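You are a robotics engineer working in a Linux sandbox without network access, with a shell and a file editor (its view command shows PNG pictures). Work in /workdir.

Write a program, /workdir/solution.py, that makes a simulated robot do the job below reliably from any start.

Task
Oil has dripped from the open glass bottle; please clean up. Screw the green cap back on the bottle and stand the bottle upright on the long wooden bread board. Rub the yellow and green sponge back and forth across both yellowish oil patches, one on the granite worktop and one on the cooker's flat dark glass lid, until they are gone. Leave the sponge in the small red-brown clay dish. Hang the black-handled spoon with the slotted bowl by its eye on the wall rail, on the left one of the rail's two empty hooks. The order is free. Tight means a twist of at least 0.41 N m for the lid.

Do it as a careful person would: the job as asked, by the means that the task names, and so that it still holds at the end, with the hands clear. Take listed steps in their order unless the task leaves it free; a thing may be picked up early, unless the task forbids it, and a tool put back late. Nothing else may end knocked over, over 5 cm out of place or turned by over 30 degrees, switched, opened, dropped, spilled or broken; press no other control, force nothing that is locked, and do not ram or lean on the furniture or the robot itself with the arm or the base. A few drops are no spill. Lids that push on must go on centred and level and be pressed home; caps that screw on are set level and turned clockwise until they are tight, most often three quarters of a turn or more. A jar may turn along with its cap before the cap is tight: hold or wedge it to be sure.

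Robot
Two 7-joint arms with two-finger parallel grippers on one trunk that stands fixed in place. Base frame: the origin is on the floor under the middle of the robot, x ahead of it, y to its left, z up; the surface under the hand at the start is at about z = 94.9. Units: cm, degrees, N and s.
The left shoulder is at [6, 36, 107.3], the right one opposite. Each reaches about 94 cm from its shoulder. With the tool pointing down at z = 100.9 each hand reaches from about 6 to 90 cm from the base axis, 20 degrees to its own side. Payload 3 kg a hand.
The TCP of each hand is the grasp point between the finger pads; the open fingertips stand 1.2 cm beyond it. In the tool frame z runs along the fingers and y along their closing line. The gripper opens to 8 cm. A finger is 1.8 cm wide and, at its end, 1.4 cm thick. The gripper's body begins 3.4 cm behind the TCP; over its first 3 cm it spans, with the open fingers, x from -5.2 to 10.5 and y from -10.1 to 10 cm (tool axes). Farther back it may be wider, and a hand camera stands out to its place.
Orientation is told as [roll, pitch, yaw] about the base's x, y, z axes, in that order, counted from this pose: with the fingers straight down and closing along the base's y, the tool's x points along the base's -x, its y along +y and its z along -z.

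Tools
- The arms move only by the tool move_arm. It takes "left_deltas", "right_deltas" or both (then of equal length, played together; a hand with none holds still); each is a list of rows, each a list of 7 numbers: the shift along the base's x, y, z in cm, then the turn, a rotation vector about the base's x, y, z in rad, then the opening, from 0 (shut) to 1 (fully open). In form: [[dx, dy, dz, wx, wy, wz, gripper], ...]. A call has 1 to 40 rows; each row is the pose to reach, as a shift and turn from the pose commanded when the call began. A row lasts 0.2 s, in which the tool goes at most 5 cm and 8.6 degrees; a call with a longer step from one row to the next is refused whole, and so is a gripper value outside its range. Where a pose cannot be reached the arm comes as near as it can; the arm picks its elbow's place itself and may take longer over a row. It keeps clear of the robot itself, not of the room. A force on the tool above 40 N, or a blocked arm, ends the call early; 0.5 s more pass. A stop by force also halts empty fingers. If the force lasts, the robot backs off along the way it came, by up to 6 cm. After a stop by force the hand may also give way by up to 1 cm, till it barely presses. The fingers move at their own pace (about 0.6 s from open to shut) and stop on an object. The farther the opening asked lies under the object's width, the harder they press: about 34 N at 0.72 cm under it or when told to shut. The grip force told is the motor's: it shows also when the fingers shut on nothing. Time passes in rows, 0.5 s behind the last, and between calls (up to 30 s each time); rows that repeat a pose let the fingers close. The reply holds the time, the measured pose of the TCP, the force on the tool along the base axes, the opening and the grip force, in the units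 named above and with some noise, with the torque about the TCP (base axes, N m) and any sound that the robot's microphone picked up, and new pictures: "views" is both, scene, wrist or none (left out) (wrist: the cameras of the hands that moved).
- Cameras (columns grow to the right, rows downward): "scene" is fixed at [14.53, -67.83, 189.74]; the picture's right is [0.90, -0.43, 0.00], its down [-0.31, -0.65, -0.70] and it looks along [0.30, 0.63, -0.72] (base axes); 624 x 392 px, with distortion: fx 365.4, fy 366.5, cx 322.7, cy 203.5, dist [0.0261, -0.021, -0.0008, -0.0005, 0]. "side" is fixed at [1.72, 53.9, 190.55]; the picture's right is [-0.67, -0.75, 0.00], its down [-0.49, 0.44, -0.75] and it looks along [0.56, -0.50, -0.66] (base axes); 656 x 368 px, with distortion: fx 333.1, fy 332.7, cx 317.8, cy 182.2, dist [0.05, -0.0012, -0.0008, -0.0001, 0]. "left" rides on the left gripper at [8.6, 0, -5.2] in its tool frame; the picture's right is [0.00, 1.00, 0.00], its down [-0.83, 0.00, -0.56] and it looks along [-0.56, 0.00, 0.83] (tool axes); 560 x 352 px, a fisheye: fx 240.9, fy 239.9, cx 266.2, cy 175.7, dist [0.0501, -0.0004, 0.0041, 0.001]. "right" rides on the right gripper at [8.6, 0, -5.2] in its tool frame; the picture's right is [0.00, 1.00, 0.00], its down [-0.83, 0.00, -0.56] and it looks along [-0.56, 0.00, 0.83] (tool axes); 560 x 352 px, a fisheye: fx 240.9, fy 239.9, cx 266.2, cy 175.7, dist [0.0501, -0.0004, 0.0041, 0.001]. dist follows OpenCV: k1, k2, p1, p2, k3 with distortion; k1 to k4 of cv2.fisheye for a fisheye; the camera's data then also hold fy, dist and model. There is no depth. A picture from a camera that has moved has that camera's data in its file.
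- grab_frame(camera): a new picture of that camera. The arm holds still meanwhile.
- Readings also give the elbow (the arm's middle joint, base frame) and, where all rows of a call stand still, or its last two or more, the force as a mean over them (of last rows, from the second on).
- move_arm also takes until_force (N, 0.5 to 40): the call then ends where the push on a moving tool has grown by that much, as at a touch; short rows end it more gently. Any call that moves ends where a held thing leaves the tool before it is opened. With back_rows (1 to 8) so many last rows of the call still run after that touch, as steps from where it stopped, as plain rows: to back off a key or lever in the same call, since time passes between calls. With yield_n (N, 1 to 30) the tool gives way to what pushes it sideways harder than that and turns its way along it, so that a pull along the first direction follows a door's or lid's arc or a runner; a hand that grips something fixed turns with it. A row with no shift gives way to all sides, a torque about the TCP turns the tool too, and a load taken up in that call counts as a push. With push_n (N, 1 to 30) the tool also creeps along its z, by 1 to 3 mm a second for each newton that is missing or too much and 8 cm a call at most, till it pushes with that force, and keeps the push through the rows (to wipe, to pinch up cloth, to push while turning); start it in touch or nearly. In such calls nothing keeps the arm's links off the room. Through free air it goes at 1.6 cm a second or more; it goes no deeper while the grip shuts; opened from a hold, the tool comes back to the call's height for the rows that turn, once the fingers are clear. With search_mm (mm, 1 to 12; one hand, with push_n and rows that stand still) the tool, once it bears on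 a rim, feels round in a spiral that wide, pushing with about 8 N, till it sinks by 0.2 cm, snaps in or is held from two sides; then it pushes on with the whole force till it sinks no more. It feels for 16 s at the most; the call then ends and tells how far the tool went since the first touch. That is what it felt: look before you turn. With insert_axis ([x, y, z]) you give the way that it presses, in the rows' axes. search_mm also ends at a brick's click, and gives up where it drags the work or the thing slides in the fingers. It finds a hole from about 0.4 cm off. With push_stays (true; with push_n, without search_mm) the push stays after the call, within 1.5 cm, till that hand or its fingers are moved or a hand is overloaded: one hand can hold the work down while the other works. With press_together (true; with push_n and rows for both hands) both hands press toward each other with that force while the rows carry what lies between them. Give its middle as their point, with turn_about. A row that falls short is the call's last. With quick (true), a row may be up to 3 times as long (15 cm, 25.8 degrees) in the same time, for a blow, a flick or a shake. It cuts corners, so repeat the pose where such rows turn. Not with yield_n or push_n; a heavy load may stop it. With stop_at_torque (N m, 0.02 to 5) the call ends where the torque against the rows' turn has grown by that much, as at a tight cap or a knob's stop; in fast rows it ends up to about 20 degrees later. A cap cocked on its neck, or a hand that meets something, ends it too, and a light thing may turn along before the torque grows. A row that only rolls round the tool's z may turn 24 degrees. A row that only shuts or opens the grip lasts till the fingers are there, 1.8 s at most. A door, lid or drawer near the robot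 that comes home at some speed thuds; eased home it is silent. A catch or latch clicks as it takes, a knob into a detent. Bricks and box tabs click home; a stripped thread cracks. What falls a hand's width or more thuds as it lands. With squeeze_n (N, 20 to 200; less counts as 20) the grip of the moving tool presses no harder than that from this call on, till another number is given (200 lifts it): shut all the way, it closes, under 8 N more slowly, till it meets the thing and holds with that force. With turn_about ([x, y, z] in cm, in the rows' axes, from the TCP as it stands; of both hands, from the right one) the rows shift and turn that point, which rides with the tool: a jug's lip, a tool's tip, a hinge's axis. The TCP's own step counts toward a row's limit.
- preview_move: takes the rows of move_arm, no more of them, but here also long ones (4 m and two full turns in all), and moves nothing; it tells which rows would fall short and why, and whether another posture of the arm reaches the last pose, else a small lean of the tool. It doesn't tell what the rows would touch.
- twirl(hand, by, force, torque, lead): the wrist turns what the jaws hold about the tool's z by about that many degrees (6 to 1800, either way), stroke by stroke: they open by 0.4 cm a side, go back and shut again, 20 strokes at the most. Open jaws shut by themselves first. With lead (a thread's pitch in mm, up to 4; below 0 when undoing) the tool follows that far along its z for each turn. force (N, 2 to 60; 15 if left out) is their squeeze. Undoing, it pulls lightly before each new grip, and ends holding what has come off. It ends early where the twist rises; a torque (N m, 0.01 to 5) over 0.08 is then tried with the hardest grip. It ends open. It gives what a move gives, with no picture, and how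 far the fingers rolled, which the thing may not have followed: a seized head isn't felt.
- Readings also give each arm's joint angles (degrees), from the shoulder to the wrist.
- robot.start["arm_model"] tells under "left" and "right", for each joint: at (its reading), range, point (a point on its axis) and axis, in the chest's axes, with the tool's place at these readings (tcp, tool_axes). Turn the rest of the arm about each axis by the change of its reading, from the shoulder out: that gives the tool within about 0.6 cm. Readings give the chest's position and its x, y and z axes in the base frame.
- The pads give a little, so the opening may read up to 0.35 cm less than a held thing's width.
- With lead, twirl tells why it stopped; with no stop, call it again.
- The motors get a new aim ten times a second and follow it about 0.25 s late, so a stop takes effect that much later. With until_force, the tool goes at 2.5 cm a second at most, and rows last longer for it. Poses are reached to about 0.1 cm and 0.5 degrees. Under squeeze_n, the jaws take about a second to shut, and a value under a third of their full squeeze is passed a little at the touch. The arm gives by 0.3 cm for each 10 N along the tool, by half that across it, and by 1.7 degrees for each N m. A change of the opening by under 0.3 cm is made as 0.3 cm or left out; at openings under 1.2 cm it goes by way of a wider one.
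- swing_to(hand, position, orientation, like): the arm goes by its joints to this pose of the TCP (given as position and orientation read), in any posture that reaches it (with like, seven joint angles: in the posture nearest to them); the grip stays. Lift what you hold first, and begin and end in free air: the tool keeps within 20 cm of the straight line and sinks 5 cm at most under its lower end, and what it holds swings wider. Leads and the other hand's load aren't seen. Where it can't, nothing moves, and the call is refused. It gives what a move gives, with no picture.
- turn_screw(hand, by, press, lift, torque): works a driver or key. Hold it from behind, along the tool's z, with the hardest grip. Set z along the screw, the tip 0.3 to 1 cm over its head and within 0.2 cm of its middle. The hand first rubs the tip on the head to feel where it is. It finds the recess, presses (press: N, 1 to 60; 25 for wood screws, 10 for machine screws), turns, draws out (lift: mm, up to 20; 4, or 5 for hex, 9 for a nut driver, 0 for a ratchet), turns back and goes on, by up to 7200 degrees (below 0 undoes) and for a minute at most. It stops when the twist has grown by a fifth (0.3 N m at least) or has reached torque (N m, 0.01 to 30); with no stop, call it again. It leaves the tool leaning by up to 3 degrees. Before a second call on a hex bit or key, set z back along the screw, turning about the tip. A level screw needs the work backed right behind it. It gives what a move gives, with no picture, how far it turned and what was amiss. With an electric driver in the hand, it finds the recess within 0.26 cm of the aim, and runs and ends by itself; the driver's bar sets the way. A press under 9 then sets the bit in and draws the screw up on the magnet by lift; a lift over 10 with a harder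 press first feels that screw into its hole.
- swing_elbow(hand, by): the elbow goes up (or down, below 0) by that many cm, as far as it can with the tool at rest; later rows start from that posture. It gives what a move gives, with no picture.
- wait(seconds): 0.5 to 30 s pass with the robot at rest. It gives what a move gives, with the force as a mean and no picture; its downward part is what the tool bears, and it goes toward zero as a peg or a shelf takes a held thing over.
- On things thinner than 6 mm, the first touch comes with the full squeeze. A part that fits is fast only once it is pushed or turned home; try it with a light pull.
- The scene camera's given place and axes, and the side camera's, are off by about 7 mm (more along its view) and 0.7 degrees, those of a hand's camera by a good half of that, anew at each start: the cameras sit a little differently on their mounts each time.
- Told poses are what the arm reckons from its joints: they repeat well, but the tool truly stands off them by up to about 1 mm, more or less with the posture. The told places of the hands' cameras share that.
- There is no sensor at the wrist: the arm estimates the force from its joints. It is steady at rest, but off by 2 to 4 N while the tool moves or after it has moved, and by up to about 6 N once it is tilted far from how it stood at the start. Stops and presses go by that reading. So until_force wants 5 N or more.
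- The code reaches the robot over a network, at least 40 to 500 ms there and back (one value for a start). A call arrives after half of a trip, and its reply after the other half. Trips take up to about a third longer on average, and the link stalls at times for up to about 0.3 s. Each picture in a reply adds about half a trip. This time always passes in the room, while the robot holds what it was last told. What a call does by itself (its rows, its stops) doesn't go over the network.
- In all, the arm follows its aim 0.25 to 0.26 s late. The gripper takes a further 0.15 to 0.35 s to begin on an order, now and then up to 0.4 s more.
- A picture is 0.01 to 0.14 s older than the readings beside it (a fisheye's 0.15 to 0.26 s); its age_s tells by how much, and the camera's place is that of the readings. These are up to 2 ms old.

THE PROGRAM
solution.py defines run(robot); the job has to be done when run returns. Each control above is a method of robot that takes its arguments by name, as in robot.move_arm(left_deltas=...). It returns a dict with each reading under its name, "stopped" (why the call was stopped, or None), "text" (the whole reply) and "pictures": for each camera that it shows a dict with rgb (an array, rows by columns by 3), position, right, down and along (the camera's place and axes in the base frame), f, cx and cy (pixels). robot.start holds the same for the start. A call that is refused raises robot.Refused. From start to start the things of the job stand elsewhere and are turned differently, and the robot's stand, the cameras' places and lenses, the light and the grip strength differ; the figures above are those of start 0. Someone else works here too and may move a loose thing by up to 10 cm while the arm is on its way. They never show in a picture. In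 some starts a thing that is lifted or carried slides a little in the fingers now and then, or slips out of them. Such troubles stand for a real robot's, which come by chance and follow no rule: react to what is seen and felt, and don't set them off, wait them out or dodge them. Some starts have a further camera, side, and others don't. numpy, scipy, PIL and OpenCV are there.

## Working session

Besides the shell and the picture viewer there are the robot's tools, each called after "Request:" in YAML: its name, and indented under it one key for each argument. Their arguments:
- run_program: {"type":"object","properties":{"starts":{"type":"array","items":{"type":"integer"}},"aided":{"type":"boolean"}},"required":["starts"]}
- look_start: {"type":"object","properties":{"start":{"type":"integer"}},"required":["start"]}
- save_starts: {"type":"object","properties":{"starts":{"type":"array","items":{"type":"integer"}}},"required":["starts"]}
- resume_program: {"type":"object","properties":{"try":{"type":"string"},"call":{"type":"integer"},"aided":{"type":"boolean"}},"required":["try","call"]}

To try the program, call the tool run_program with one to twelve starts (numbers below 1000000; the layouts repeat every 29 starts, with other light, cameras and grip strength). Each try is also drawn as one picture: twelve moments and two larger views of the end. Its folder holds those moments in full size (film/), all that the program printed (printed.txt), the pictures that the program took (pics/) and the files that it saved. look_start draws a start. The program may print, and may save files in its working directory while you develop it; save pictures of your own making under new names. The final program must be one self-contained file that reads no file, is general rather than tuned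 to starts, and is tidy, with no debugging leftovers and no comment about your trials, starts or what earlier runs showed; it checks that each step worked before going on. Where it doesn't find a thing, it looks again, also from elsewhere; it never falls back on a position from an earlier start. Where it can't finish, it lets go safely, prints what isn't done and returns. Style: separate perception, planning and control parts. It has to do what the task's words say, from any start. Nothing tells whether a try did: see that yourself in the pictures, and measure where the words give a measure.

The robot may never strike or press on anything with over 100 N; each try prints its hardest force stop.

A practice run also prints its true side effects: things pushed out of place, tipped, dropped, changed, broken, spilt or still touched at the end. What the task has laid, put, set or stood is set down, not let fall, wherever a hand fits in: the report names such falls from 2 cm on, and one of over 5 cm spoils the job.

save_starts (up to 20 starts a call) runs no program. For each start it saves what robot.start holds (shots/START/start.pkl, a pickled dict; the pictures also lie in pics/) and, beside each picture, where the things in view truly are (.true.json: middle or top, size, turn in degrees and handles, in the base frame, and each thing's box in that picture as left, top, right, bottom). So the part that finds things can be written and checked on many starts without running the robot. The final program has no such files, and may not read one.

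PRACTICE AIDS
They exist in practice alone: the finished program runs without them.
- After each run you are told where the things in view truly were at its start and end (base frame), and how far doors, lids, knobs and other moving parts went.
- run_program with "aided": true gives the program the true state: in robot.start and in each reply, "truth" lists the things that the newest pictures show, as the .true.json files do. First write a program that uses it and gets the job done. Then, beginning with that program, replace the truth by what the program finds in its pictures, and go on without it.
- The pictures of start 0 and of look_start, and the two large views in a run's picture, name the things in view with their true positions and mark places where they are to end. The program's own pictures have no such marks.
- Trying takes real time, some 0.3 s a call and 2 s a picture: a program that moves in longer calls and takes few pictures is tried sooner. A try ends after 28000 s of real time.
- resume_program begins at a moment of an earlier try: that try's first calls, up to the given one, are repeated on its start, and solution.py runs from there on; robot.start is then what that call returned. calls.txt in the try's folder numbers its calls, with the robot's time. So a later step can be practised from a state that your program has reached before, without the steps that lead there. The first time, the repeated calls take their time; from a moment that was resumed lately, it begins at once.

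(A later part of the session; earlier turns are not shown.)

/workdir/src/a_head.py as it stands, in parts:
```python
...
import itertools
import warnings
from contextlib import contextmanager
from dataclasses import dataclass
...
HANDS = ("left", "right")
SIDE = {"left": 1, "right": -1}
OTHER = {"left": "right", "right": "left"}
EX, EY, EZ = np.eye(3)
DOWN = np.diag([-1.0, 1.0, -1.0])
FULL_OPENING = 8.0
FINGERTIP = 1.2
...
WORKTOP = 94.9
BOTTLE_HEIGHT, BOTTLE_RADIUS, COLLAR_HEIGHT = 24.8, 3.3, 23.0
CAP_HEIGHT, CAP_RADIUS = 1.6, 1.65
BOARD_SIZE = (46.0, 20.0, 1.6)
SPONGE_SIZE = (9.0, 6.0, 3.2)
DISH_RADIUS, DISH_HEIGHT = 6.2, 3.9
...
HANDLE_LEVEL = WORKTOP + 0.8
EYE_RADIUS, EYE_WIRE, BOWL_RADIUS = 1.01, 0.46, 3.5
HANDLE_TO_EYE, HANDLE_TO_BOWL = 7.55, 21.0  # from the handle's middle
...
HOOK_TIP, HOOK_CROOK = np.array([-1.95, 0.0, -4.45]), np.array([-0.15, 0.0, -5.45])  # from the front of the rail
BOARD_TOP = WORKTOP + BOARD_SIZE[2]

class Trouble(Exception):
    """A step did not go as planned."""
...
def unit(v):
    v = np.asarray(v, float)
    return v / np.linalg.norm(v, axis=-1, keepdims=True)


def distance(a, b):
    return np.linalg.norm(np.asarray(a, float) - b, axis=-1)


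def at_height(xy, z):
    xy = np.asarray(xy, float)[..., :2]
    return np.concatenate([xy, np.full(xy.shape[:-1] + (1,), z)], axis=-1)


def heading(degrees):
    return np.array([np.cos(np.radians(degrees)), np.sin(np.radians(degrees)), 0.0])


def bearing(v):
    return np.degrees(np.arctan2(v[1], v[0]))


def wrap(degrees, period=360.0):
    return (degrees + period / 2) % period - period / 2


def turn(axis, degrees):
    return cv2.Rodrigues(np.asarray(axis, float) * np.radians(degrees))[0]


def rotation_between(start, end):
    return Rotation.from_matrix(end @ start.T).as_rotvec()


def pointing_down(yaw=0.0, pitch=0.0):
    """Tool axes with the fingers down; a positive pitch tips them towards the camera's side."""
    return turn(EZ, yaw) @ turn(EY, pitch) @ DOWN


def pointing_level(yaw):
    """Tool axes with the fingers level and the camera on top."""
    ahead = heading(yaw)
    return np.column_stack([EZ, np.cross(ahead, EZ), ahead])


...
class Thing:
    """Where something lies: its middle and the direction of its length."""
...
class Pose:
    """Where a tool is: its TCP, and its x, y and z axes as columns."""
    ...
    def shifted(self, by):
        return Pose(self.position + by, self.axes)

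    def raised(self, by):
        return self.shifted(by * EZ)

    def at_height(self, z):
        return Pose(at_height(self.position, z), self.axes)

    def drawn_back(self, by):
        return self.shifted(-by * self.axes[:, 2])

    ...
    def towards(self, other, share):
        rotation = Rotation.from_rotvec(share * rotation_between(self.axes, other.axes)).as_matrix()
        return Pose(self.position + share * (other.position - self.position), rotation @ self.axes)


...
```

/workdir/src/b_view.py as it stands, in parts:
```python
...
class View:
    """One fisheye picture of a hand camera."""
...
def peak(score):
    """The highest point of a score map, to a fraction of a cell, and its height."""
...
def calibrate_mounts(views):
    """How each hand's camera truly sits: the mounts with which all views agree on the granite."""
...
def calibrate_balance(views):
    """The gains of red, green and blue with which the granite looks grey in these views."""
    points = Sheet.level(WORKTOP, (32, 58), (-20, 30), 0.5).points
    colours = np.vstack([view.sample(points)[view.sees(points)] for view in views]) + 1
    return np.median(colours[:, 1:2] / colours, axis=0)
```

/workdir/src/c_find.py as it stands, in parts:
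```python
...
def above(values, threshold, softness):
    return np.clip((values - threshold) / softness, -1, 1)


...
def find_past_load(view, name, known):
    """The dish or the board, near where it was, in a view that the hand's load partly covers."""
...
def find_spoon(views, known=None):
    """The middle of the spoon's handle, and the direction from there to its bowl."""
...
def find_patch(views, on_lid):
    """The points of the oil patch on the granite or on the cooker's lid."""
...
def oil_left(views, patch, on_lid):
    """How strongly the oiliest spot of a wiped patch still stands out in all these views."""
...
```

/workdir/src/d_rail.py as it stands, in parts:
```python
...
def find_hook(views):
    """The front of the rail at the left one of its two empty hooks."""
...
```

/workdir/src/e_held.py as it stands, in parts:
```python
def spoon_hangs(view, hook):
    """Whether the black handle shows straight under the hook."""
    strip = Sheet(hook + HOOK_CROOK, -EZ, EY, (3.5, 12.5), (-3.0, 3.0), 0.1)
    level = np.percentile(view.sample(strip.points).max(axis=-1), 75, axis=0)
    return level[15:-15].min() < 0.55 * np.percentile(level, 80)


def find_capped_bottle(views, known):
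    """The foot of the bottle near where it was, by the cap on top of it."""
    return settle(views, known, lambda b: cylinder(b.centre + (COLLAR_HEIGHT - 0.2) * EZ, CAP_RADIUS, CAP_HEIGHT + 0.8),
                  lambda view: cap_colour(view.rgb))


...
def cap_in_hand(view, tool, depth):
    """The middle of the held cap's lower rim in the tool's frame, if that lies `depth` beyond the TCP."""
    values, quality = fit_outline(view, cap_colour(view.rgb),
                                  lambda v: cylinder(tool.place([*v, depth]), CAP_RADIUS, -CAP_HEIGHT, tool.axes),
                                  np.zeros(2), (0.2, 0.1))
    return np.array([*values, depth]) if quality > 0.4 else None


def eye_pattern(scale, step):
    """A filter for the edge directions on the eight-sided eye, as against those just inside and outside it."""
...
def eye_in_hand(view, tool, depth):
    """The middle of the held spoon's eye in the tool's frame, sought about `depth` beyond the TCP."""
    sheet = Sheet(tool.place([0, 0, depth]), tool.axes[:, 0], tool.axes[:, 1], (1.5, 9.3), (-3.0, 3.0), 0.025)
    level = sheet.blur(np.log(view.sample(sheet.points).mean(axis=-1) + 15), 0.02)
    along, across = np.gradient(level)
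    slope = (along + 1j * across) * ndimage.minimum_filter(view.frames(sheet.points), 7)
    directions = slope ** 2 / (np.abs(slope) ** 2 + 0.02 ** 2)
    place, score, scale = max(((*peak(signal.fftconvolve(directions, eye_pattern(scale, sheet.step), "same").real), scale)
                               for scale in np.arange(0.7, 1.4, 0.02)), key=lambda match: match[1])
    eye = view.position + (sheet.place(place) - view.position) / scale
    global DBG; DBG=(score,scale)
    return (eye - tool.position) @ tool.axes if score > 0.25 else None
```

```bash
cd /workdir && python3 - <<'EOF'
s=open('src/e_held.py').read()
s=s.replace("(1.5, 9.3), (-3.0, 3.0), 0.025)","(2.5, 9.3), (-2.2, 2.2), 0.025)")
s=s.replace('''    place, score, scale = max(((*peak(signal.fftconvolve(directions, eye_pattern(scale, sheet.step), "same").real), scale)
                               for scale in np.arange(0.7, 1.4, 0.02)), key=lambda match: match[1])
''','''    scales = np.arange(0.76, 1.35, 0.02)
    matches = [peak(signal.fftconvolve(directions, eye_pattern(scale, sheet.step), "same").real) for scale in scales]
    (place, score), scale = max(zip(matches, scales), key=lambda match: match[0][1])
''').replace("score > 0.25","score > 0.27")
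open('src/e_held.py','w').write(s)
EOF
cat > src/f_plan.py <<'EOF'
# ======================================================================================
# Planning: reach and clearance
# ======================================================================================

SHOULDER = {hand: np.array([6.0, 36.0 * SIDE[hand], 107.3]) for hand in HANDS}
WRIST_BACK, WRIST_ASIDE = 20.7, 8.8
FULL_STRETCH = 70.6  # from shoulder to wrist, with the elbow still a little bent
TRAVEL_LEVEL = BOARD_TOP + BOTTLE_HEIGHT + 5.5

# Each thing is made of upright prisms: offset along its length, half sizes, rounding, top over its middle.
PRISMS = {
    "bottle": [(0, (0, 0), BOTTLE_RADIUS, 19.5), (0, (0, 0), CAP_RADIUS, BOTTLE_HEIGHT + 0.4)],
    "cap": [(0, (0, 0), CAP_RADIUS, CAP_HEIGHT / 2)],
    "sponge": [(0, np.divide(SPONGE_SIZE[:2], 2), 0, SPONGE_SIZE[2] / 2)],
    "dish": [(0, (0, 0), DISH_RADIUS + 1.2, 0.3)],
    "board": [(0, np.divide(BOARD_SIZE[:2], 2), 0, 0.3)],
    "spoon": [(5.0, (13.0, 0.3), 0.8, 0.5), (HANDLE_TO_BOWL, (1.0, 0), BOWL_RADIUS, 0.9)],
}


@dataclass
class Hold:
    """How a thing is taken from above."""
    offset: tuple  # the TCP from the thing's middle: along its length and up
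    opening: float
    widths: tuple  # the least and the most that the grip reads when it holds the thing
    squeeze: float
    hover: float


HOLDS = {
    "bottle": Hold((0.0, BOTTLE_HEIGHT - 1.7), FULL_OPENING, (2.2, 3.6), 200, 7.0),
    "cap": Hold((0.0, CAP_HEIGHT / 2), 5.2, (2.85, 3.5), 200, 7.0),
    "sponge": Hold((0.0, 0.7), 7.8, (1.0, 5.0), 20, 10.0),
    "spoon": Hold((-0.8, 0.6), 4.0, (1.2, 1.9), 200, 6.0),
}


def wrist_place(hand, pose):
    flange = pose.drawn_back(WRIST_BACK).position
    aside = (SHOULDER[hand] - flange) @ pose.axes * (1, 1, 0)
    return flange + WRIST_ASIDE * pose.axes @ unit(aside)


def spare_reach(hand, pose):
    return FULL_STRETCH - distance(wrist_place(hand, pose), SHOULDER[hand])


def within_reach(hand, pose):
    """The pose, drawn in towards the shoulder as far as need be."""
    while spare_reach(hand, pose) < 0:
        pose = pose.shifted(0.25 * unit(at_height(SHOULDER[hand] - pose.position, 0)))
    return pose


def arm_balls(hand, pose, opening):
    """Balls that enclose fingers, hand, camera, wrist and forearm: a middle and a radius in each row."""
    local = [(8, 0, -6.6, 2.8), (4, 0, -9, 3), (0, 0, -12, 6), (0, 0, -18, 5.5), (0, 0, -24, 5.5)]
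    local += [(x, y, -6.6, 3.2) for x in (-2, 0) for y in (-7, -3.5, 0, 3.5, 7)]
    for side in (1, -1):
        local += [(0, side * (opening / 2 + 0.7), 0.3, 1.0), (0, side * (opening / 2 + 2.0), -2.2, 1.5)]
    local = np.array(local)
    wrist = wrist_place(hand, pose)
    forearm = [(*(wrist + along * unit(SHOULDER[hand] + 30 * EZ - wrist)), radius)
               for along, radius in ((0, 12), (10, 12), (22, 9))]
    return np.vstack([np.column_stack([pose.place(local[:, :3]), local[:, 3]]), forearm])


def footprint_balls(name, thing):
    """Balls that cover a thing where it would lie."""
    balls = []
    for offset, (half_length, half_width), rounding, _ in PRISMS[name]:
        for along in np.linspace(offset - half_length, offset + half_length, int(half_length) + 1):
            balls.append((*at_height(thing.centre + along * heading(thing.yaw), WORKTOP), half_width + rounding))
    return np.array(balls)


def outside(thing, half_sizes, points, offset=0.0):
    """How far points lie outside a level rectangle; below 0 inside it."""
    beyond = np.abs(((points - thing.centre) @ turn(EZ, thing.yaw))[..., :2] - (offset, 0)) - half_sizes
    return np.linalg.norm(np.maximum(beyond, 0), axis=-1) + np.minimum(beyond.max(axis=-1), 0)


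def clearance(things, balls, but=()):
    """The least gap between the balls and the things."""
    gaps = [100.0]
    for name, thing in things.items():
        for offset, half_sizes, rounding, top in PRISMS[name] if name not in but else ():
            aside = outside(thing, half_sizes, balls[:, :3], offset) - rounding
            over = balls[:, 2] - thing.centre[2] - top
            gap = np.where((aside > 0) & (over > 0), np.hypot(aside, over), np.maximum(aside, over))
            gaps.append((gap - balls[:, 3]).min())
    return min(gaps)


def along_path(poses, count=6):
    return [a.towards(b, share) for a, b in zip(poses, poses[1:]) for share in np.linspace(0, 1, count)]


def tool_yaw(hand, pose):
    """The yaw of a downward tool, counted within the turn that this hand's wrist allows."""
    middle = -65 * SIDE[hand]
    return middle + wrap(bearing(pose.axes[:, 1]) - 90 - middle)


def route(things, hand, start, goal, but=()):
    """Poses that lead a downward tool to a goal: low where that is clear, else over the bottle's height."""
    halfway = (tool_yaw(hand, start) + tool_yaw(hand, goal)) / 2
    for level in (0, TRAVEL_LEVEL):
        level = min(max(level, start.position[2], goal.position[2]), TRAVEL_LEVEL)
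        first, last = (within_reach(hand, pose.at_height(max(level, pose.position[2]))) for pose in (start, goal))
        poses = [first, last, goal]
        if abs(halfway - tool_yaw(hand, start)) > 80:
            poses.insert(1, Pose((first.position + last.position) / 2, pointing_down(halfway)))
        balls = np.vstack([arm_balls(hand, pose, FULL_OPENING) for pose in along_path(poses[:-1], 12)])
        if clearance(things, balls, but) > 3.0:
            break
    return poses


# ======================================================================================
# Planning: the poses of the job
# ======================================================================================

def mirrored(x, y, z, pitch=0.0, yaw=0.0):
    """A pose of the left hand, and its mirror image for the right."""
    return {hand: Pose(np.array([x, SIDE[hand] * y, z], float), pointing_down(SIDE[hand] * yaw, pitch))
            for hand in HANDS}


READY = mirrored(40, 20, 127)
PARKED = mirrored(34, 43, 127)
WORKTOP_VIEWS = [mirrored(48, 18, 127, 30), mirrored(45, 24, 127, 15, -75), READY, mirrored(48, 18, 127, 25, 75)]
FURTHER_WORKTOP_VIEWS = [mirrored(56, 16, 127, 10), mirrored(54, 34, 127, 15), mirrored(38, 36, 127, 20), READY]
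RAIL_VIEWS = [mirrored(48, 22, 139, -55), mirrored(52, 14, 139, -55)]
FURTHER_RAIL_VIEWS = [mirrored(56, 18, 137, -55), mirrored(60, 14, 136, -60)]


def hold_pose(name, thing, yaw):
    along, up = HOLDS[name].offset
    return Pose(thing.centre + along * heading(thing.yaw) + up * EZ, pointing_down(yaw))


def plan_grasp(things, hand, name):
    """The grasp from above that keeps clear of the other things with the least turn of the wrist."""
    thing = things[name]
    natural = 0.4 * bearing(thing.centre - SHOULDER[hand])
    yaws = {"spoon": [thing.yaw], "sponge": [thing.yaw, thing.yaw + 180]}.get(name, np.arange(-90, 91, 15))

    def merit(pose):
        gap = clearance(things, arm_balls(hand, pose, HOLDS[name].opening), but=[name])
        return min(gap, 1.2) - abs(tool_yaw(hand, pose) - natural) / 200

    return max((hold_pose(name, thing, yaw) for yaw in yaws), key=merit)


def plan_rest(things, name, hands):
    """A free place on the granite for a held thing, where these hands reach it."""
    held = things[name]
    yaws = {"spoon": (0, 30, 60, 90), "sponge": (0, 90)}.get(name, (0,))

    def merit(place):
        reach = min(spare_reach(hand, hold_pose(name, place, 0).raised(HOLDS[name].hover)) for hand in hands)
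        room = clearance(things, footprint_balls(name, place), but=[name])
        arms = min(clearance(things, arm_balls(hand, hold_pose(name, place, place.yaw).raised(3), FULL_OPENING), [name])
                   for hand in hands)
        return min(reach, room, arms, 5.0) - distance(place.centre, held.centre) / 40 - abs(place.yaw) / 200

    z = WORKTOP + {"bottle": 0, "cap": CAP_HEIGHT / 2, "sponge": SPONGE_SIZE[2] / 2, "spoon": HANDLE_LEVEL - WORKTOP}[name]
    return max((Thing(np.array([x, y, z]), yaw) for x in range(39, 64, 3) for y in range(-21, 28, 3) for yaw in yaws),
               key=merit)


def carry_height(things, name, goal):
    """How far a thing must be lifted from the worktop to pass over what lies on its way."""
    start = things[name]
    places = [Thing(start.centre + share * (goal.centre - start.centre), start.yaw + share * wrap(goal.yaw - start.yaw))
              for share in np.linspace(0, 1, 30)]
    balls = np.vstack([footprint_balls(name, place) for place in places])
    tops = [thing.centre[2] + PRISMS[other][-1][3] for other, thing in things.items()
            if other not in (name, "bottle") and clearance({other: thing}, balls) < 3.0]
    return max(tops + [BOARD_TOP]) - WORKTOP + 1.4


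def board_places(board):
    """Places where the bottle stands well inside the board."""
    half_length, half_width = np.divide(BOARD_SIZE[:2], 2) - BOTTLE_RADIUS - 2.2
    return [Thing(at_height(board.centre + along * heading(board.yaw) + across * heading(board.yaw + 90), BOARD_TOP))
            for along in np.linspace(-half_length, half_length, 19) for across in np.linspace(-half_width, half_width, 7)]


def holder_path(bottle):
    """The left hand's way to a level grip round the bottle's body."""
    yaw = max(bearing(bottle.centre - SHOULDER["left"]) - 33, -80)
    grip = Pose(bottle.centre + 8.5 * EZ, pointing_level(yaw)).drawn_back(0.4)
    return [READY["left"].shifted(5 * EX + 4 * EY), grip.drawn_back(22).raised(12), grip.drawn_back(10), grip]


def capper_pose(bottle):
    return Pose(bottle.centre + (BOTTLE_HEIGHT + 4.0) * EZ, pointing_down())


def plan_capping_place(things):
    """Where on the board the left hand can hold the bottle and the right hand fetch and turn the cap."""
    board = things["board"]
    fetching = arm_balls("right", hold_pose("cap", things["cap"], 0), HOLDS["cap"].opening) if "cap" in things else None

    def merit(place):
        room = clearance(things, footprint_balls("bottle", place), but=["bottle", "board"])
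        if fetching is not None:
            room = min(room, clearance({"bottle": place}, fetching))
        inside = -outside(board, np.divide(BOARD_SIZE[:2], 2), place.centre) - BOTTLE_RADIUS
        reach = min(spare_reach("right", capper_pose(place)), spare_reach("left", holder_path(place)[-1]) - 2)
        return min(room, inside, reach) + 0.02 * (inside + reach)

    return max(board_places(board), key=merit)


def hanging_path(hand, hook):
    """The way on which the hand turns the spoon upright and brings its eye before the hook."""
    side, z = SIDE[hand], (hook + HOOK_TIP)[2] - HANDLE_TO_EYE - HOLDS["spoon"].offset[0]
    halfway = turn(unit(EX - EZ), 90 * side) @ DOWN
    steps = [((-37, 22), DOWN), ((-26, 14), halfway), ((-14, 6), pointing_level(0)), ((-6, 0), pointing_level(0))]
    return [Pose(at_height(hook + (x, side * y, 0), z - 3 * (axes is DOWN)), axes) for (x, y), axes in steps]


def hanging_reach(hand, hook):
    return spare_reach(hand, hanging_path(hand, hook)[-1].shifted((5.3, 0, -1.7))) - 1.0


def plan_hanger(things, hook):
    """The hand that hangs the spoon: one that reaches the hook, and the spoon too if it can."""
    def merit(hand):
        fetching = spare_reach(hand, hold_pose("spoon", things["spoon"], 0))
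        return hanging_reach(hand, hook) > 0, min(fetching, hanging_reach(hand, hook))

    return max(HANDS, key=merit)


def plan_final_place(things, hook):
    """Where on the board the capped bottle is out of the way of the work that follows."""
    balls = [arm_balls("right", PARKED["right"], FULL_OPENING)]
    if "sponge" in things:
        balls += [arm_balls("right", hold_pose("sponge", things["sponge"], yaw), FULL_OPENING) for yaw in (-60, 0, 60)]
    if "spoon" in things and hook is not None:
        hand = plan_hanger(things, hook)
        balls.append(arm_balls(hand, hold_pose("spoon", things["spoon"], things["spoon"].yaw), FULL_OPENING))
        path = hanging_path(hand, hook)
        for pose in along_path(path + [path[-1].shifted((6, 0, -2))]):
            spoon = pose.place([(-along, 0, 0) for along in (10, 15, 20, 23)])
            balls += [arm_balls(hand, pose, FULL_OPENING), np.column_stack([spoon, np.full(4, BOWL_RADIUS)])]
    balls, bottle = np.vstack(balls), things["bottle"]
    deepest = max(things["board"].centre[0] + 1, bottle.centre[0])

    def merit(place):
        way = np.vstack([footprint_balls("bottle", Thing(centre)) for centre in np.linspace(bottle.centre, place.centre, 12)])
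        room = min(clearance({"bottle": place}, balls), 3 * clearance(things, way, but=["bottle", "board"]))
        return min(room, 3 * spare_reach("left", holder_path(place)[-1]), 7.0) - distance(place.centre, bottle.centre) / 30

    return max([bottle] + [place for place in board_places(things["board"]) if place.centre[0] <= deepest], key=merit)


def threading_pose(eye, depth, place):
    """The tool's pose with which the spoon hangs straight down and its eye is at this place."""
    tilt = np.degrees(np.arctan2(eye[2] - depth, eye[0]))
    axes = pointing_level(0) @ turn(EY, tilt)
    return Pose(place - axes @ eye, axes)


def rubbing_path(patch, start):
    """Strokes from side to side that take the sponge's middle over the whole patch, lane by lane."""
    low, high = patch.min(axis=0), patch.max(axis=0)
    lanes = np.linspace(low[0] + 1.2, high[0] - 1.2, 3)
    places = [(x, y) for x in lanes for y in 2 * [low[1] - 1.0, high[1] + 1.0]]
    return [Pose(at_height(xy, start.position[2]), start.axes) for xy in places + [(lanes[-1], low[1] - 1.0)]]


EOF
cat > src/g_rig.py <<'EOF'
# ======================================================================================
# Control: the arms
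# ======================================================================================

ROW_TIME, MOST_ROWS, ROW_TURN = 0.2, 40, 8.0


def eased_shares(length):
    """Shares of a way that is `length` full rows long, with a gentle start and end."""
    for count in itertools.count(1):
        steps = np.minimum(np.minimum(np.arange(count) + 1, count - np.arange(count)), 3) / 3
        if steps.sum() >= length:
            return np.cumsum(steps) / steps.sum()


def rows_between(start, goal, speed):
    turning = np.degrees(np.linalg.norm(rotation_between(start.axes, goal.axes)))
    length = max(distance(start.position, goal.position) / (speed * ROW_TIME), turning / ROW_TURN)
    return [start.towards(goal, share) for share in eased_shares(length)] if length > 0.002 else []


class Rig:
    """The robot, commanded in poses."""

    def __init__(self, robot):
        self.robot = robot
        self.reading = robot.start
        self.opening = {hand: FULL_OPENING for hand in HANDS}
        self.mount = {hand: np.zeros(6) for hand in HANDS}
        self.balance = {hand: np.ones(3) for hand in HANDS}

    def call(self, control, **arguments):
        try:
            self.reading = getattr(self.robot, control)(**arguments)
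        except self.robot.Refused as refusal:
            raise Trouble(f"the robot refused to move: {refusal}") from None
        return self.reading

    def pose(self, hand):
        turned = Rotation.from_euler("xyz", self.reading[f"{hand}_orientation"], degrees=True).as_matrix()
        return Pose(np.array(self.reading[f"{hand}_position"], float), turned @ DOWN)

    def width(self, hand):
        return self.reading[f"{hand}_grip_width"]

    def play(self, tracks, **options):
        """Lead hands through equally many poses, a row each; the reason if that was stopped."""
        tracks = {hand: [self.pose(hand)] + track for hand, track in tracks.items()}
        for first in range(0, max(map(len, tracks.values())) - 1, MOST_ROWS):
            rows = {f"{hand}_deltas": [self.row(hand, track[first], pose) for pose in track[first + 1:][:MOST_ROWS]]
                    for hand, track in tracks.items()}
            stopped = self.call("move_arm", **rows, **options)["stopped"]
            if stopped:
                return stopped
        return None

    def row(self, hand, start, pose):
        values = [*(pose.position - start.position), *rotation_between(start.axes, pose.axes)]
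        return [float(value) for value in values + [self.opening[hand] / FULL_OPENING]]

    def move(self, hand, *poses, speed=22.0, **options):
        legs = zip((self.pose(hand),) + poses, poses)
        stopped = self.play({hand: [row for start, goal in legs for row in rows_between(start, goal, speed)]}, **options)
        if stopped or distance(self.pose(hand).position, poses[-1].position) > 2.0:
            raise Trouble(f"the {hand} arm didn't get where it was sent: {stopped or 'it fell short'}")

    def move_both(self, goals):
        tracks = {hand: rows_between(self.pose(hand), goal, 22.0) for hand, goal in goals.items()}
        count = max(map(len, tracks.values()))
        stopped = self.play({hand: track + [goals[hand]] * (count - len(track)) for hand, track in tracks.items()})
        if stopped:
            raise Trouble(f"the arms didn't get where they were sent: {stopped}")

    def feel(self, hand, goal, speed, force=6.0):
        """Go slowly towards a pose; whether a touch ended that."""
        start = self.pose(hand)
        count = min(int(distance(start.position, goal.position) / (speed * ROW_TIME)) + 1, MOST_ROWS)
        return bool(self.play({hand: [start.towards(goal, (n + 1) / count) for n in range(count)]}, until_force=force))

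    def grip(self, hand, opening, squeeze=200):
        self.opening[hand] = opening
        self.play({hand: [self.pose(hand)] * 2}, squeeze_n=squeeze)

    def look(self, *hands):
        """What these hands' cameras see once the arms are at rest."""
        self.play({hand: [self.pose(hand)] for hand in hands}, views="wrist")
        return [View(hand, self.reading["pictures"][hand], self.mount[hand], self.balance[hand]) for hand in hands]

    def calibrate(self, views):
        self.mount = calibrate_mounts(views)
        self.balance = {hand: calibrate_balance([view for view in views if view.hand == hand]) for hand in HANDS}
        for view in views:
            view.rgb *= self.balance[view.hand]


EOF
cat > src/h_job.py <<'EOF'
# ======================================================================================
# Control: the job
# ======================================================================================

ATTEMPTS = 5
CAP_TORQUE = 0.6
SURFACES = {"granite": False, "cooker lid": True}


class Job:
    """The steps of the job. Each starts from what was last seen and raises Trouble if it fails."""

    def __init__(self, robot):
        self.rig = Rig(robot)
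        self.calibrated = False
        self.things = {}
        self.held = {}
        self.hook = None
        self.patches = {}
        self.wiped = set()
        self.cap_state = "off"

    # ---------------------------------------------------------------------------- looking

    def views_from(self, stations):
        views = []
        for station in stations:
            self.rig.move_both(station)
            views += self.rig.look(*HANDS)
        return views

    def support_under(self, place):
        """The level of what bears a thing at this place."""
        board, dish = self.things.get("board"), self.things.get("dish")
        if board and outside(board, np.divide(BOARD_SIZE[:2], 2), place) < 0:
            return BOARD_TOP
        return DISH_FLOOR if dish and distance(place[:2], dish.centre[:2]) < DISH_RADIUS else WORKTOP

    def find(self, name, views):
        known = self.things.get(name)
        if name == "bottle" and self.cap_state != "off":
            return find_capped_bottle(views, known)
        if name in ("bottle", "sponge"):
            finder = find_bottle if name == "bottle" else find_sponge
            level = self.support_under(known.centre) if known else WORKTOP
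            thing = finder(views, level)
            return finder(views, self.support_under(thing.centre)) if thing and self.support_under(thing.centre) != level else thing
        if name == "spoon":
            return find_spoon(views, known if len(views) == 1 else None)
        return {"board": find_board, "dish": find_dish, "cap": find_cap}[name](views)

    def survey(self, names, surfaces=()):
        """Find things and oil patches from above; what is missing is sought from further places."""
        names, surfaces, views = list(names), list(surfaces), []
        for stations in (WORKTOP_VIEWS, FURTHER_WORKTOP_VIEWS):
            views += self.views_from(stations)
            if not self.calibrated:
                self.rig.calibrate(views)
                self.calibrated = True
            found = {name: self.find(name, views) for name in names}
            self.things.update({name: thing for name, thing in found.items() if thing})
            names = [name for name in names if not found[name]]
            found = {surface: find_patch(views, SURFACES[surface]) for surface in surfaces}
            self.patches.update({surface: patch for surface, patch in found.items() if patch is not None})
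            surfaces = [surface for surface in surfaces if found[surface] is None]
            if not names and not surfaces:
                break
        self.rig.move_both(READY)

    def survey_rail(self):
        views = []
        for stations in (RAIL_VIEWS, FURTHER_RAIL_VIEWS):
            views += self.views_from(stations)
            self.hook = find_hook(views)
            if self.hook is not None:
                break
        self.rig.move_both(READY)

    def known(self, name):
        if name not in self.things:
            raise Trouble(f"the {name} wasn't found")
        return self.things[name]

    def look_again(self, hand, name):
        """Find a thing anew with one camera; whether it is still where it was thought to be."""
        before, thing = self.known(name), self.find(name, self.rig.look(hand))
        if thing is None:
            raise Trouble(f"the {name} isn't where it was")
        self.things[name] = thing
        turned = name in ("sponge", "spoon") and abs(wrap(thing.yaw - before.yaw, 180)) > 8
        return distance(thing.centre, before.centre) < 1.2 and not turned

    # --------------------------------------------------------------------------- handling

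    def go(self, hand, goal):
        """Take a downward hand to a pose in free air."""
        self.rig.move(hand, *route(self.things, hand, self.rig.pose(hand), within_reach(hand, goal), self.held.values()))

    def park(self, hand):
        if distance(self.rig.pose(hand).position, PARKED[hand].position) > 2.0:
            self.go(hand, PARKED[hand])

    def holds(self, hand):
        least, most = HOLDS[self.held[hand]].widths
        return least < self.rig.width(hand) < most

    def check_hold(self, hand):
        if not self.holds(hand):
            raise Trouble(f"the {self.held[hand]} isn't in the {hand} hand as it should be")

    def take(self, hand, name):
        """Grip a thing where a close look shows it."""
        hold = HOLDS[name]
        self.known(name)
        self.park(OTHER[hand])
        self.rig.opening[hand] = hold.opening
        for _ in range(4):
            self.go(hand, plan_grasp(self.things, hand, name).raised(hold.hover))
            if self.look_again(hand, name):
                break
        grasp = plan_grasp(self.things, hand, name)
        if spare_reach(hand, grasp) < -0.6:
            raise Trouble(f"the {name} is out of the {hand} hand's reach")
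        self.rig.move(hand, grasp.raised(3.0), speed=10.0)
        self.rig.feel(hand, grasp, 2.5, force=9.0)
        if distance(self.rig.pose(hand).position, grasp.position) > 0.6:
            raise Trouble(f"the fingers met something on their way round the {name}")
        self.held[hand] = name
        self.rig.grip(hand, 0.0, hold.squeeze)
        self.check_hold(hand)

    def carry(self, hand, place):
        """Take the held thing, low, to above a place; the tool's pose with which it would rest there."""
        name, tool = self.held[hand], self.rig.pose(hand)
        yaw = tool_yaw(hand, tool)
        yaw = {"spoon": place.yaw, "sponge": yaw + wrap(place.yaw - yaw, 180)}.get(name, 0.0)
        goal = hold_pose(name, place, yaw)
        level = goal.position[2] - self.support_under(place.centre) + WORKTOP + carry_height(self.things, name, place)
        above_goal = within_reach(hand, goal.at_height(level))
        self.rig.move(hand, *route(self.things, hand, tool, above_goal, set(PRISMS) - {"bottle"} | {name}), speed=14.0)
        self.things[name] = place
        self.check_hold(hand)
        return goal

    def put_down(self, hand, goal):
        """Lower the held thing till it is borne, let go and rise."""
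        name = self.held[hand]
        self.rig.move(hand, goal.raised(1.4), speed=10.0)
        if not self.rig.feel(hand, goal.raised(-1.0), 1.0):
            raise Trouble(f"nothing bears the {name}")
        self.check_hold(hand)
        if name == "bottle":
            self.rig.grip(hand, self.rig.width(hand) + 1.0)
        self.rig.grip(hand, SPONGE_SIZE[1] + 0.5 if name == "sponge" else HOLDS[name].opening)
        del self.held[hand]
        self.rig.move(hand, goal.raised(3.0), within_reach(hand, goal.raised(HOLDS[name].hover)), speed=12.0)

    def lay_aside(self, hand, hands):
        self.put_down(hand, self.carry(hand, plan_rest(self.things, self.held[hand], hands)))

    def fetch(self, hand, name):
        """Take a thing; if it lies too far off, the other hand brings it nearer first."""
        if spare_reach(hand, hold_pose(name, self.known(name), 0).raised(3.0 * (name == "bottle"))) < 0:
            self.take(OTHER[hand], name)
            self.lay_aside(OTHER[hand], HANDS)
        self.take(hand, name)

    def carry_onto(self, hand, support, plan):
        """Carry the held thing to its planned place on the board or the dish, wherever that now stands."""
        for _ in range(3):
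            goal = self.carry(hand, plan(self.things))
            before = self.things[support]
            seen = find_past_load(*self.rig.look(hand), support, before)
            if seen is None:
                break
            if distance(seen.centre, before.centre) < 1.3:
                return goal
            self.things[support] = seen
        raise Trouble(f"the {support} isn't where it was")

    def let_go(self, hand):
        """Set down what the hand holds, open it and take it out of the way."""
        if hand in self.held and self.holds(hand):
            with suppress(Trouble):
                self.lay_aside(hand, [hand])
        if hand in self.held and self.rig.width(hand) > 0.3:
            for _ in range(3):
                if self.rig.feel(hand, self.rig.pose(hand).at_height(WORKTOP + FINGERTIP), 2.5):
                    break
        self.held.pop(hand, None)
        if self.rig.opening[hand] == 0.0:
            self.rig.grip(hand, min(self.rig.width(hand) + 4.5, FULL_OPENING))
        self.go(hand, PARKED[hand])

    # ------------------------------------------------------------------------- the bottle

    def stand_bottle_on_board(self):
        self.known("board")
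        self.fetch("right", "bottle")
        self.put_down("right", self.carry_onto("right", "board", plan_capping_place))
        if not self.look_again("right", "bottle"):
            raise Trouble("the bottle doesn't stand where it was set down")

    @contextmanager
    def bottle_held(self):
        """The left hand grips the bottle's body, while the right hand watches from above."""
        try:
            self.go("left", holder_path(self.things["bottle"])[0])
            self.rig.opening["left"] = FULL_OPENING
            self.rig.move("left", *holder_path(self.things["bottle"])[1:3])
            if not self.look_again("right", "bottle"):
                raise Trouble("the bottle has moved")
            grip = holder_path(self.things["bottle"])[-1]
            self.rig.move("left", grip.drawn_back(5.0), speed=12.0)
            if self.rig.feel("left", grip, 2.5, force=9.0):
                raise Trouble("the fingers met the bottle on their way round it")
            self.rig.grip("left", 0.0)
            if abs(self.rig.width("left") - 2 * BOTTLE_RADIUS) > 0.6:
                raise Trouble("the left hand missed the bottle")
            yield
        finally:
            tool = self.rig.pose("left")
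            if self.rig.opening["left"] == 0.0:
                self.rig.grip("left", FULL_OPENING)
            self.rig.move("left", tool.drawn_back(8.0), speed=10.0)
            self.rig.move("left", tool.drawn_back(20.0).at_height(BOARD_TOP + 20.5), holder_path(self.things["bottle"])[0])

    def set_cap_on(self, depth, gripped):
        """Centre the held cap on the bottle's mouth and lower it onto the thread."""
        (view,), tool = self.rig.look("right"), self.rig.pose("right")
        bottle, rim = self.find("bottle", [view]), cap_in_hand(view, tool, depth)
        if bottle is None or rim is None or distance(rim, gripped) > 0.25:
            raise Trouble("the cap has slid in the fingers")
        self.things["bottle"] = bottle
        on_mouth = Pose(bottle.centre + BOTTLE_HEIGHT * EZ - DOWN @ rim, DOWN)
        self.rig.move("right", on_mouth.raised(0.6), speed=5.0)
        self.rig.feel("right", on_mouth.raised(-1.6), 0.7)
        if self.rig.pose("right").position[2] > on_mouth.position[2] - 0.45:
            self.rig.play({"right": [self.rig.pose("right")] * 2}, push_n=8, search_mm=5)
        self.check_hold("right")
        if not 0.45 < on_mouth.position[2] - self.rig.pose("right").position[2] < 1.5:
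            raise Trouble("the cap didn't go onto the bottle's mouth")
        del self.held["right"], self.things["cap"]
        self.cap_state = "on"

    def tighten_cap(self):
        for _ in range(3):
            stopped = self.rig.call("twirl", hand="right", by=720, force=30, torque=CAP_TORQUE, lead=3)["stopped"]
            self.rig.opening["right"] = HOLDS["cap"].opening
            if stopped and "rose to the torque" in stopped:
                self.cap_state = "tight"
                return
        raise Trouble("the cap didn't get tight")

    def shift_bottle(self):
        """With the left hand's grip, stand the bottle where it is out of the way."""
        place = plan_final_place(self.things, self.hook)
        if distance(place.centre, self.things["bottle"].centre) > 1.0:
            goal = holder_path(place)[-1]
            self.rig.move("left", self.rig.pose("left").raised(1.0), goal.raised(1.0), speed=10.0)
            self.things["bottle"] = place
            self.rig.feel("left", goal.raised(-0.4), 0.7)

    def cap_bottle(self):
        if self.cap_state == "off":
            self.known("cap")
            if distance(self.known("bottle").centre, plan_capping_place(self.things).centre) > 3.0:
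                self.stand_bottle_on_board()
            self.fetch("right", "cap")
            (view,), tool = self.rig.look("right"), self.rig.pose("right")
            depth = tool.position[2] - self.things["cap"].centre[2] + CAP_HEIGHT / 2
            gripped = cap_in_hand(view, tool, depth)
            if gripped is None or abs(gripped[0]) > 0.6:
                raise Trouble("the cap isn't in the middle of the fingers")
        self.go("right", capper_pose(self.things["bottle"]))
        self.look_again("right", "bottle")
        with self.bottle_held():
            try:
                if self.cap_state == "off":
                    self.set_cap_on(depth, gripped)
                elif self.cap_state == "on":
                    self.look_again("right", "bottle")
                    self.rig.move("right", capper_pose(self.things["bottle"]).raised(-3.5), speed=4.0)
                if self.cap_state == "on":
                    self.tighten_cap()
            finally:
                self.rig.move("right", self.rig.pose("right").at_height(capper_pose(self.things["bottle"]).position[2]), speed=8.0)
            self.park("right")
            self.shift_bottle()
        self.park("left")
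        self.go("right", capper_pose(self.things["bottle"]).shifted((-4, 0, 3)))
        self.look_again("right", "bottle")

    # ------------------------------------------------------------------------- the sponge

    def rub(self, patch):
        place = Thing(at_height(patch.mean(axis=0), WORKTOP + SPONGE_SIZE[2] / 2))
        goal = self.carry("right", place)
        self.rig.move("right", goal.raised(1.0), speed=10.0)
        if not self.rig.feel("right", goal.raised(-1.3), 2.0):
            raise Trouble("the sponge didn't meet the surface")
        self.check_hold("right")
        self.rig.move("right", *rubbing_path(patch, self.rig.pose("right")), speed=15.0, push_n=7)
        self.things["sponge"] = Thing(at_height(self.rig.pose("right").position, place.centre[2]))
        self.check_hold("right")

    def is_clean(self, surface):
        views, middle = [], self.patches[surface].mean(axis=0)
        for offset in ((-1, -5, 18), (-1, 5, 18)):
            self.go("right", Pose(middle + offset, pointing_down()))
            views += self.rig.look("right")
        return oil_left(views, self.patches[surface], SURFACES[surface]) < 0.45

    def wipe_patches(self):
        oily = [surface for surface in reversed(SURFACES) if surface in self.patches and surface not in self.wiped]
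        if oily:
            self.fetch("right", "sponge")
            for surface in oily:
                self.rub(self.patches[surface])
            self.lay_aside("right", HANDS)
            self.wiped.update(surface for surface in reversed(oily) if self.is_clean(surface))
        for surface in SURFACES:
            if surface not in self.wiped:
                raise Trouble(f"the oil on the {surface} " + ("isn't gone" if surface in self.patches else "wasn't found"))

    def stow_sponge(self):
        self.park("right")
        self.go("left", Pose(self.known("dish").centre + (0, 0, 16), pointing_down()))
        self.look_again("left", "dish")
        self.fetch("left", "sponge")
        self.put_down("left", self.carry_onto("left", "dish", plan_sponge_place))
        self.look_again("left", "sponge")
        if distance(self.things["sponge"].centre, plan_sponge_place(self.things).centre) > 2.0:
            raise Trouble("the sponge doesn't lie in the dish")

    # -------------------------------------------------------------------------- the spoon

    def thread_eye(self, hand, depth):
        """Pass the eye over the hook's tip and lower it into the crook; whether the hook bears it."""
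        (view,), tool = self.rig.look(hand), self.rig.pose(hand)
        eye = eye_in_hand(view, tool, depth)
        if eye is None or abs(eye[2] - depth) > 1.3:
            raise Trouble("the spoon has turned in the fingers")
        tip, crook = self.hook + HOOK_TIP, self.hook + HOOK_CROOK
        before, over_tip, over_crook, under_crook = (
            threading_pose(eye, depth, place) for place in (tip - 1.5 * EX, tip + 0.3 * EX, crook + 0.3 * EZ, crook - 1.4 * EZ))
        self.rig.move(hand, before, speed=5.0)
        if not self.rig.feel(hand, over_tip, 1.5, force=8.0) and not self.rig.feel(hand, over_crook, 1.5, force=8.0):
            if self.rig.feel(hand, under_crook, 0.6):
                self.check_hold(hand)
                return True
            self.rig.move(hand, over_crook, over_tip, speed=2.0)
        self.rig.move(hand, before, tool, speed=3.0)
        return False

    def hang_spoon(self):
        if self.hook is None:
            self.survey_rail()
        if self.hook is None:
            raise Trouble("the hook wasn't found")
        self.known("spoon")
        hand = plan_hanger(self.things, self.hook)
        path = hanging_path(hand, self.hook)
        self.fetch(hand, "spoon")
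        depth = self.rig.pose(hand).position[2] - self.things["spoon"].centre[2]
        self.go(hand, path[0])
        try:
            self.rig.move(hand, *path[1:])
            if not any(self.thread_eye(hand, depth) for _ in range(2)):
                raise Trouble("the spoon's eye didn't go over the hook")
            self.rig.grip(hand, HOLDS["spoon"].opening)
            del self.held[hand]
            self.rig.move(hand, self.rig.pose(hand).drawn_back(4.0), path[-1].drawn_back(6.0), speed=8.0)
            if not any(spoon_hangs(*self.rig.look(hand), self.hook) for _ in range(4)):
                raise Trouble("the spoon doesn't hang on its hook")
        finally:
            here = self.rig.pose(hand).position
            self.rig.move(hand, *[pose for pose in path[:0:-1] if pose.position[0] < here[0]], path[0])

    # -------------------------------------------------------------------------- the whole

    def attempt(self, step, names):
        """Do a step; after trouble, let go, look round and try again. The last trouble if it stays undone."""
        trouble = None
        for _ in range(ATTEMPTS):
            try:
                if trouble:
                    self.rig.move_both(READY)
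                    self.survey([name for name in names if name != "cap" or self.cap_state == "off"],
                                SURFACES.keys() - self.patches.keys())
                step()
                return None
            except Trouble as error:
                trouble = error
                print(f"Trouble: {trouble}.")
                for hand in sorted(HANDS, key=self.held.__contains__):
                    with suppress(Trouble):
                        self.let_go(hand)
        return trouble

    def look_round(self):
        self.rig.move_both(mirrored(32, 20, 138))
        self.survey(PRISMS, SURFACES)
        self.survey_rail()

    def do(self):
        """Do the whole job; a list of what isn't done."""
        self.attempt(self.look_round, [])
        steps = [("the bottle isn't capped and on the board", self.cap_bottle, ["board", "dish", "bottle", "cap", "sponge"]),
                 ("the oil isn't wiped up", self.wipe_patches, ["dish", "sponge"]),
                 ("the sponge isn't in the dish", self.stow_sponge, ["dish", "sponge"]),
                 ("the spoon isn't on its hook", self.hang_spoon, ["dish", "spoon"])]
        troubles = [(failure, self.attempt(step, names)) for failure, step, names in steps]
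        return [f"{failure} ({trouble})" for failure, trouble in troubles if trouble]


def run(robot):
    undone = Job(robot).do()
    print("Not done: " + "; ".join(undone) + "." if undone else "The job is done.")
EOF
python3 - <<'EOF'
s=open('/workdir/src/a_head.py').read()
s=s.replace("from contextlib import contextmanager","from contextlib import contextmanager, suppress").replace("import warnings\n","")
s=s.replace("BOARD_TOP = WORKTOP + BOARD_SIZE[2]","BOARD_TOP, DISH_FLOOR = WORKTOP + BOARD_SIZE[2], WORKTOP + 0.7")
open('/workdir/src/a_head.py','w').write(s)
s=open('/workdir/src/f_plan.py').read()
s=s.replace('''def rubbing_path(''','''def plan_sponge_place(things):
    return Thing(at_height(things["dish"].centre, DISH_FLOOR + SPONGE_SIZE[2] / 2))


def rubbing_path(''')
open('/workdir/src/f_plan.py','w').write(s)
EOF
```

```text
(no output)
```

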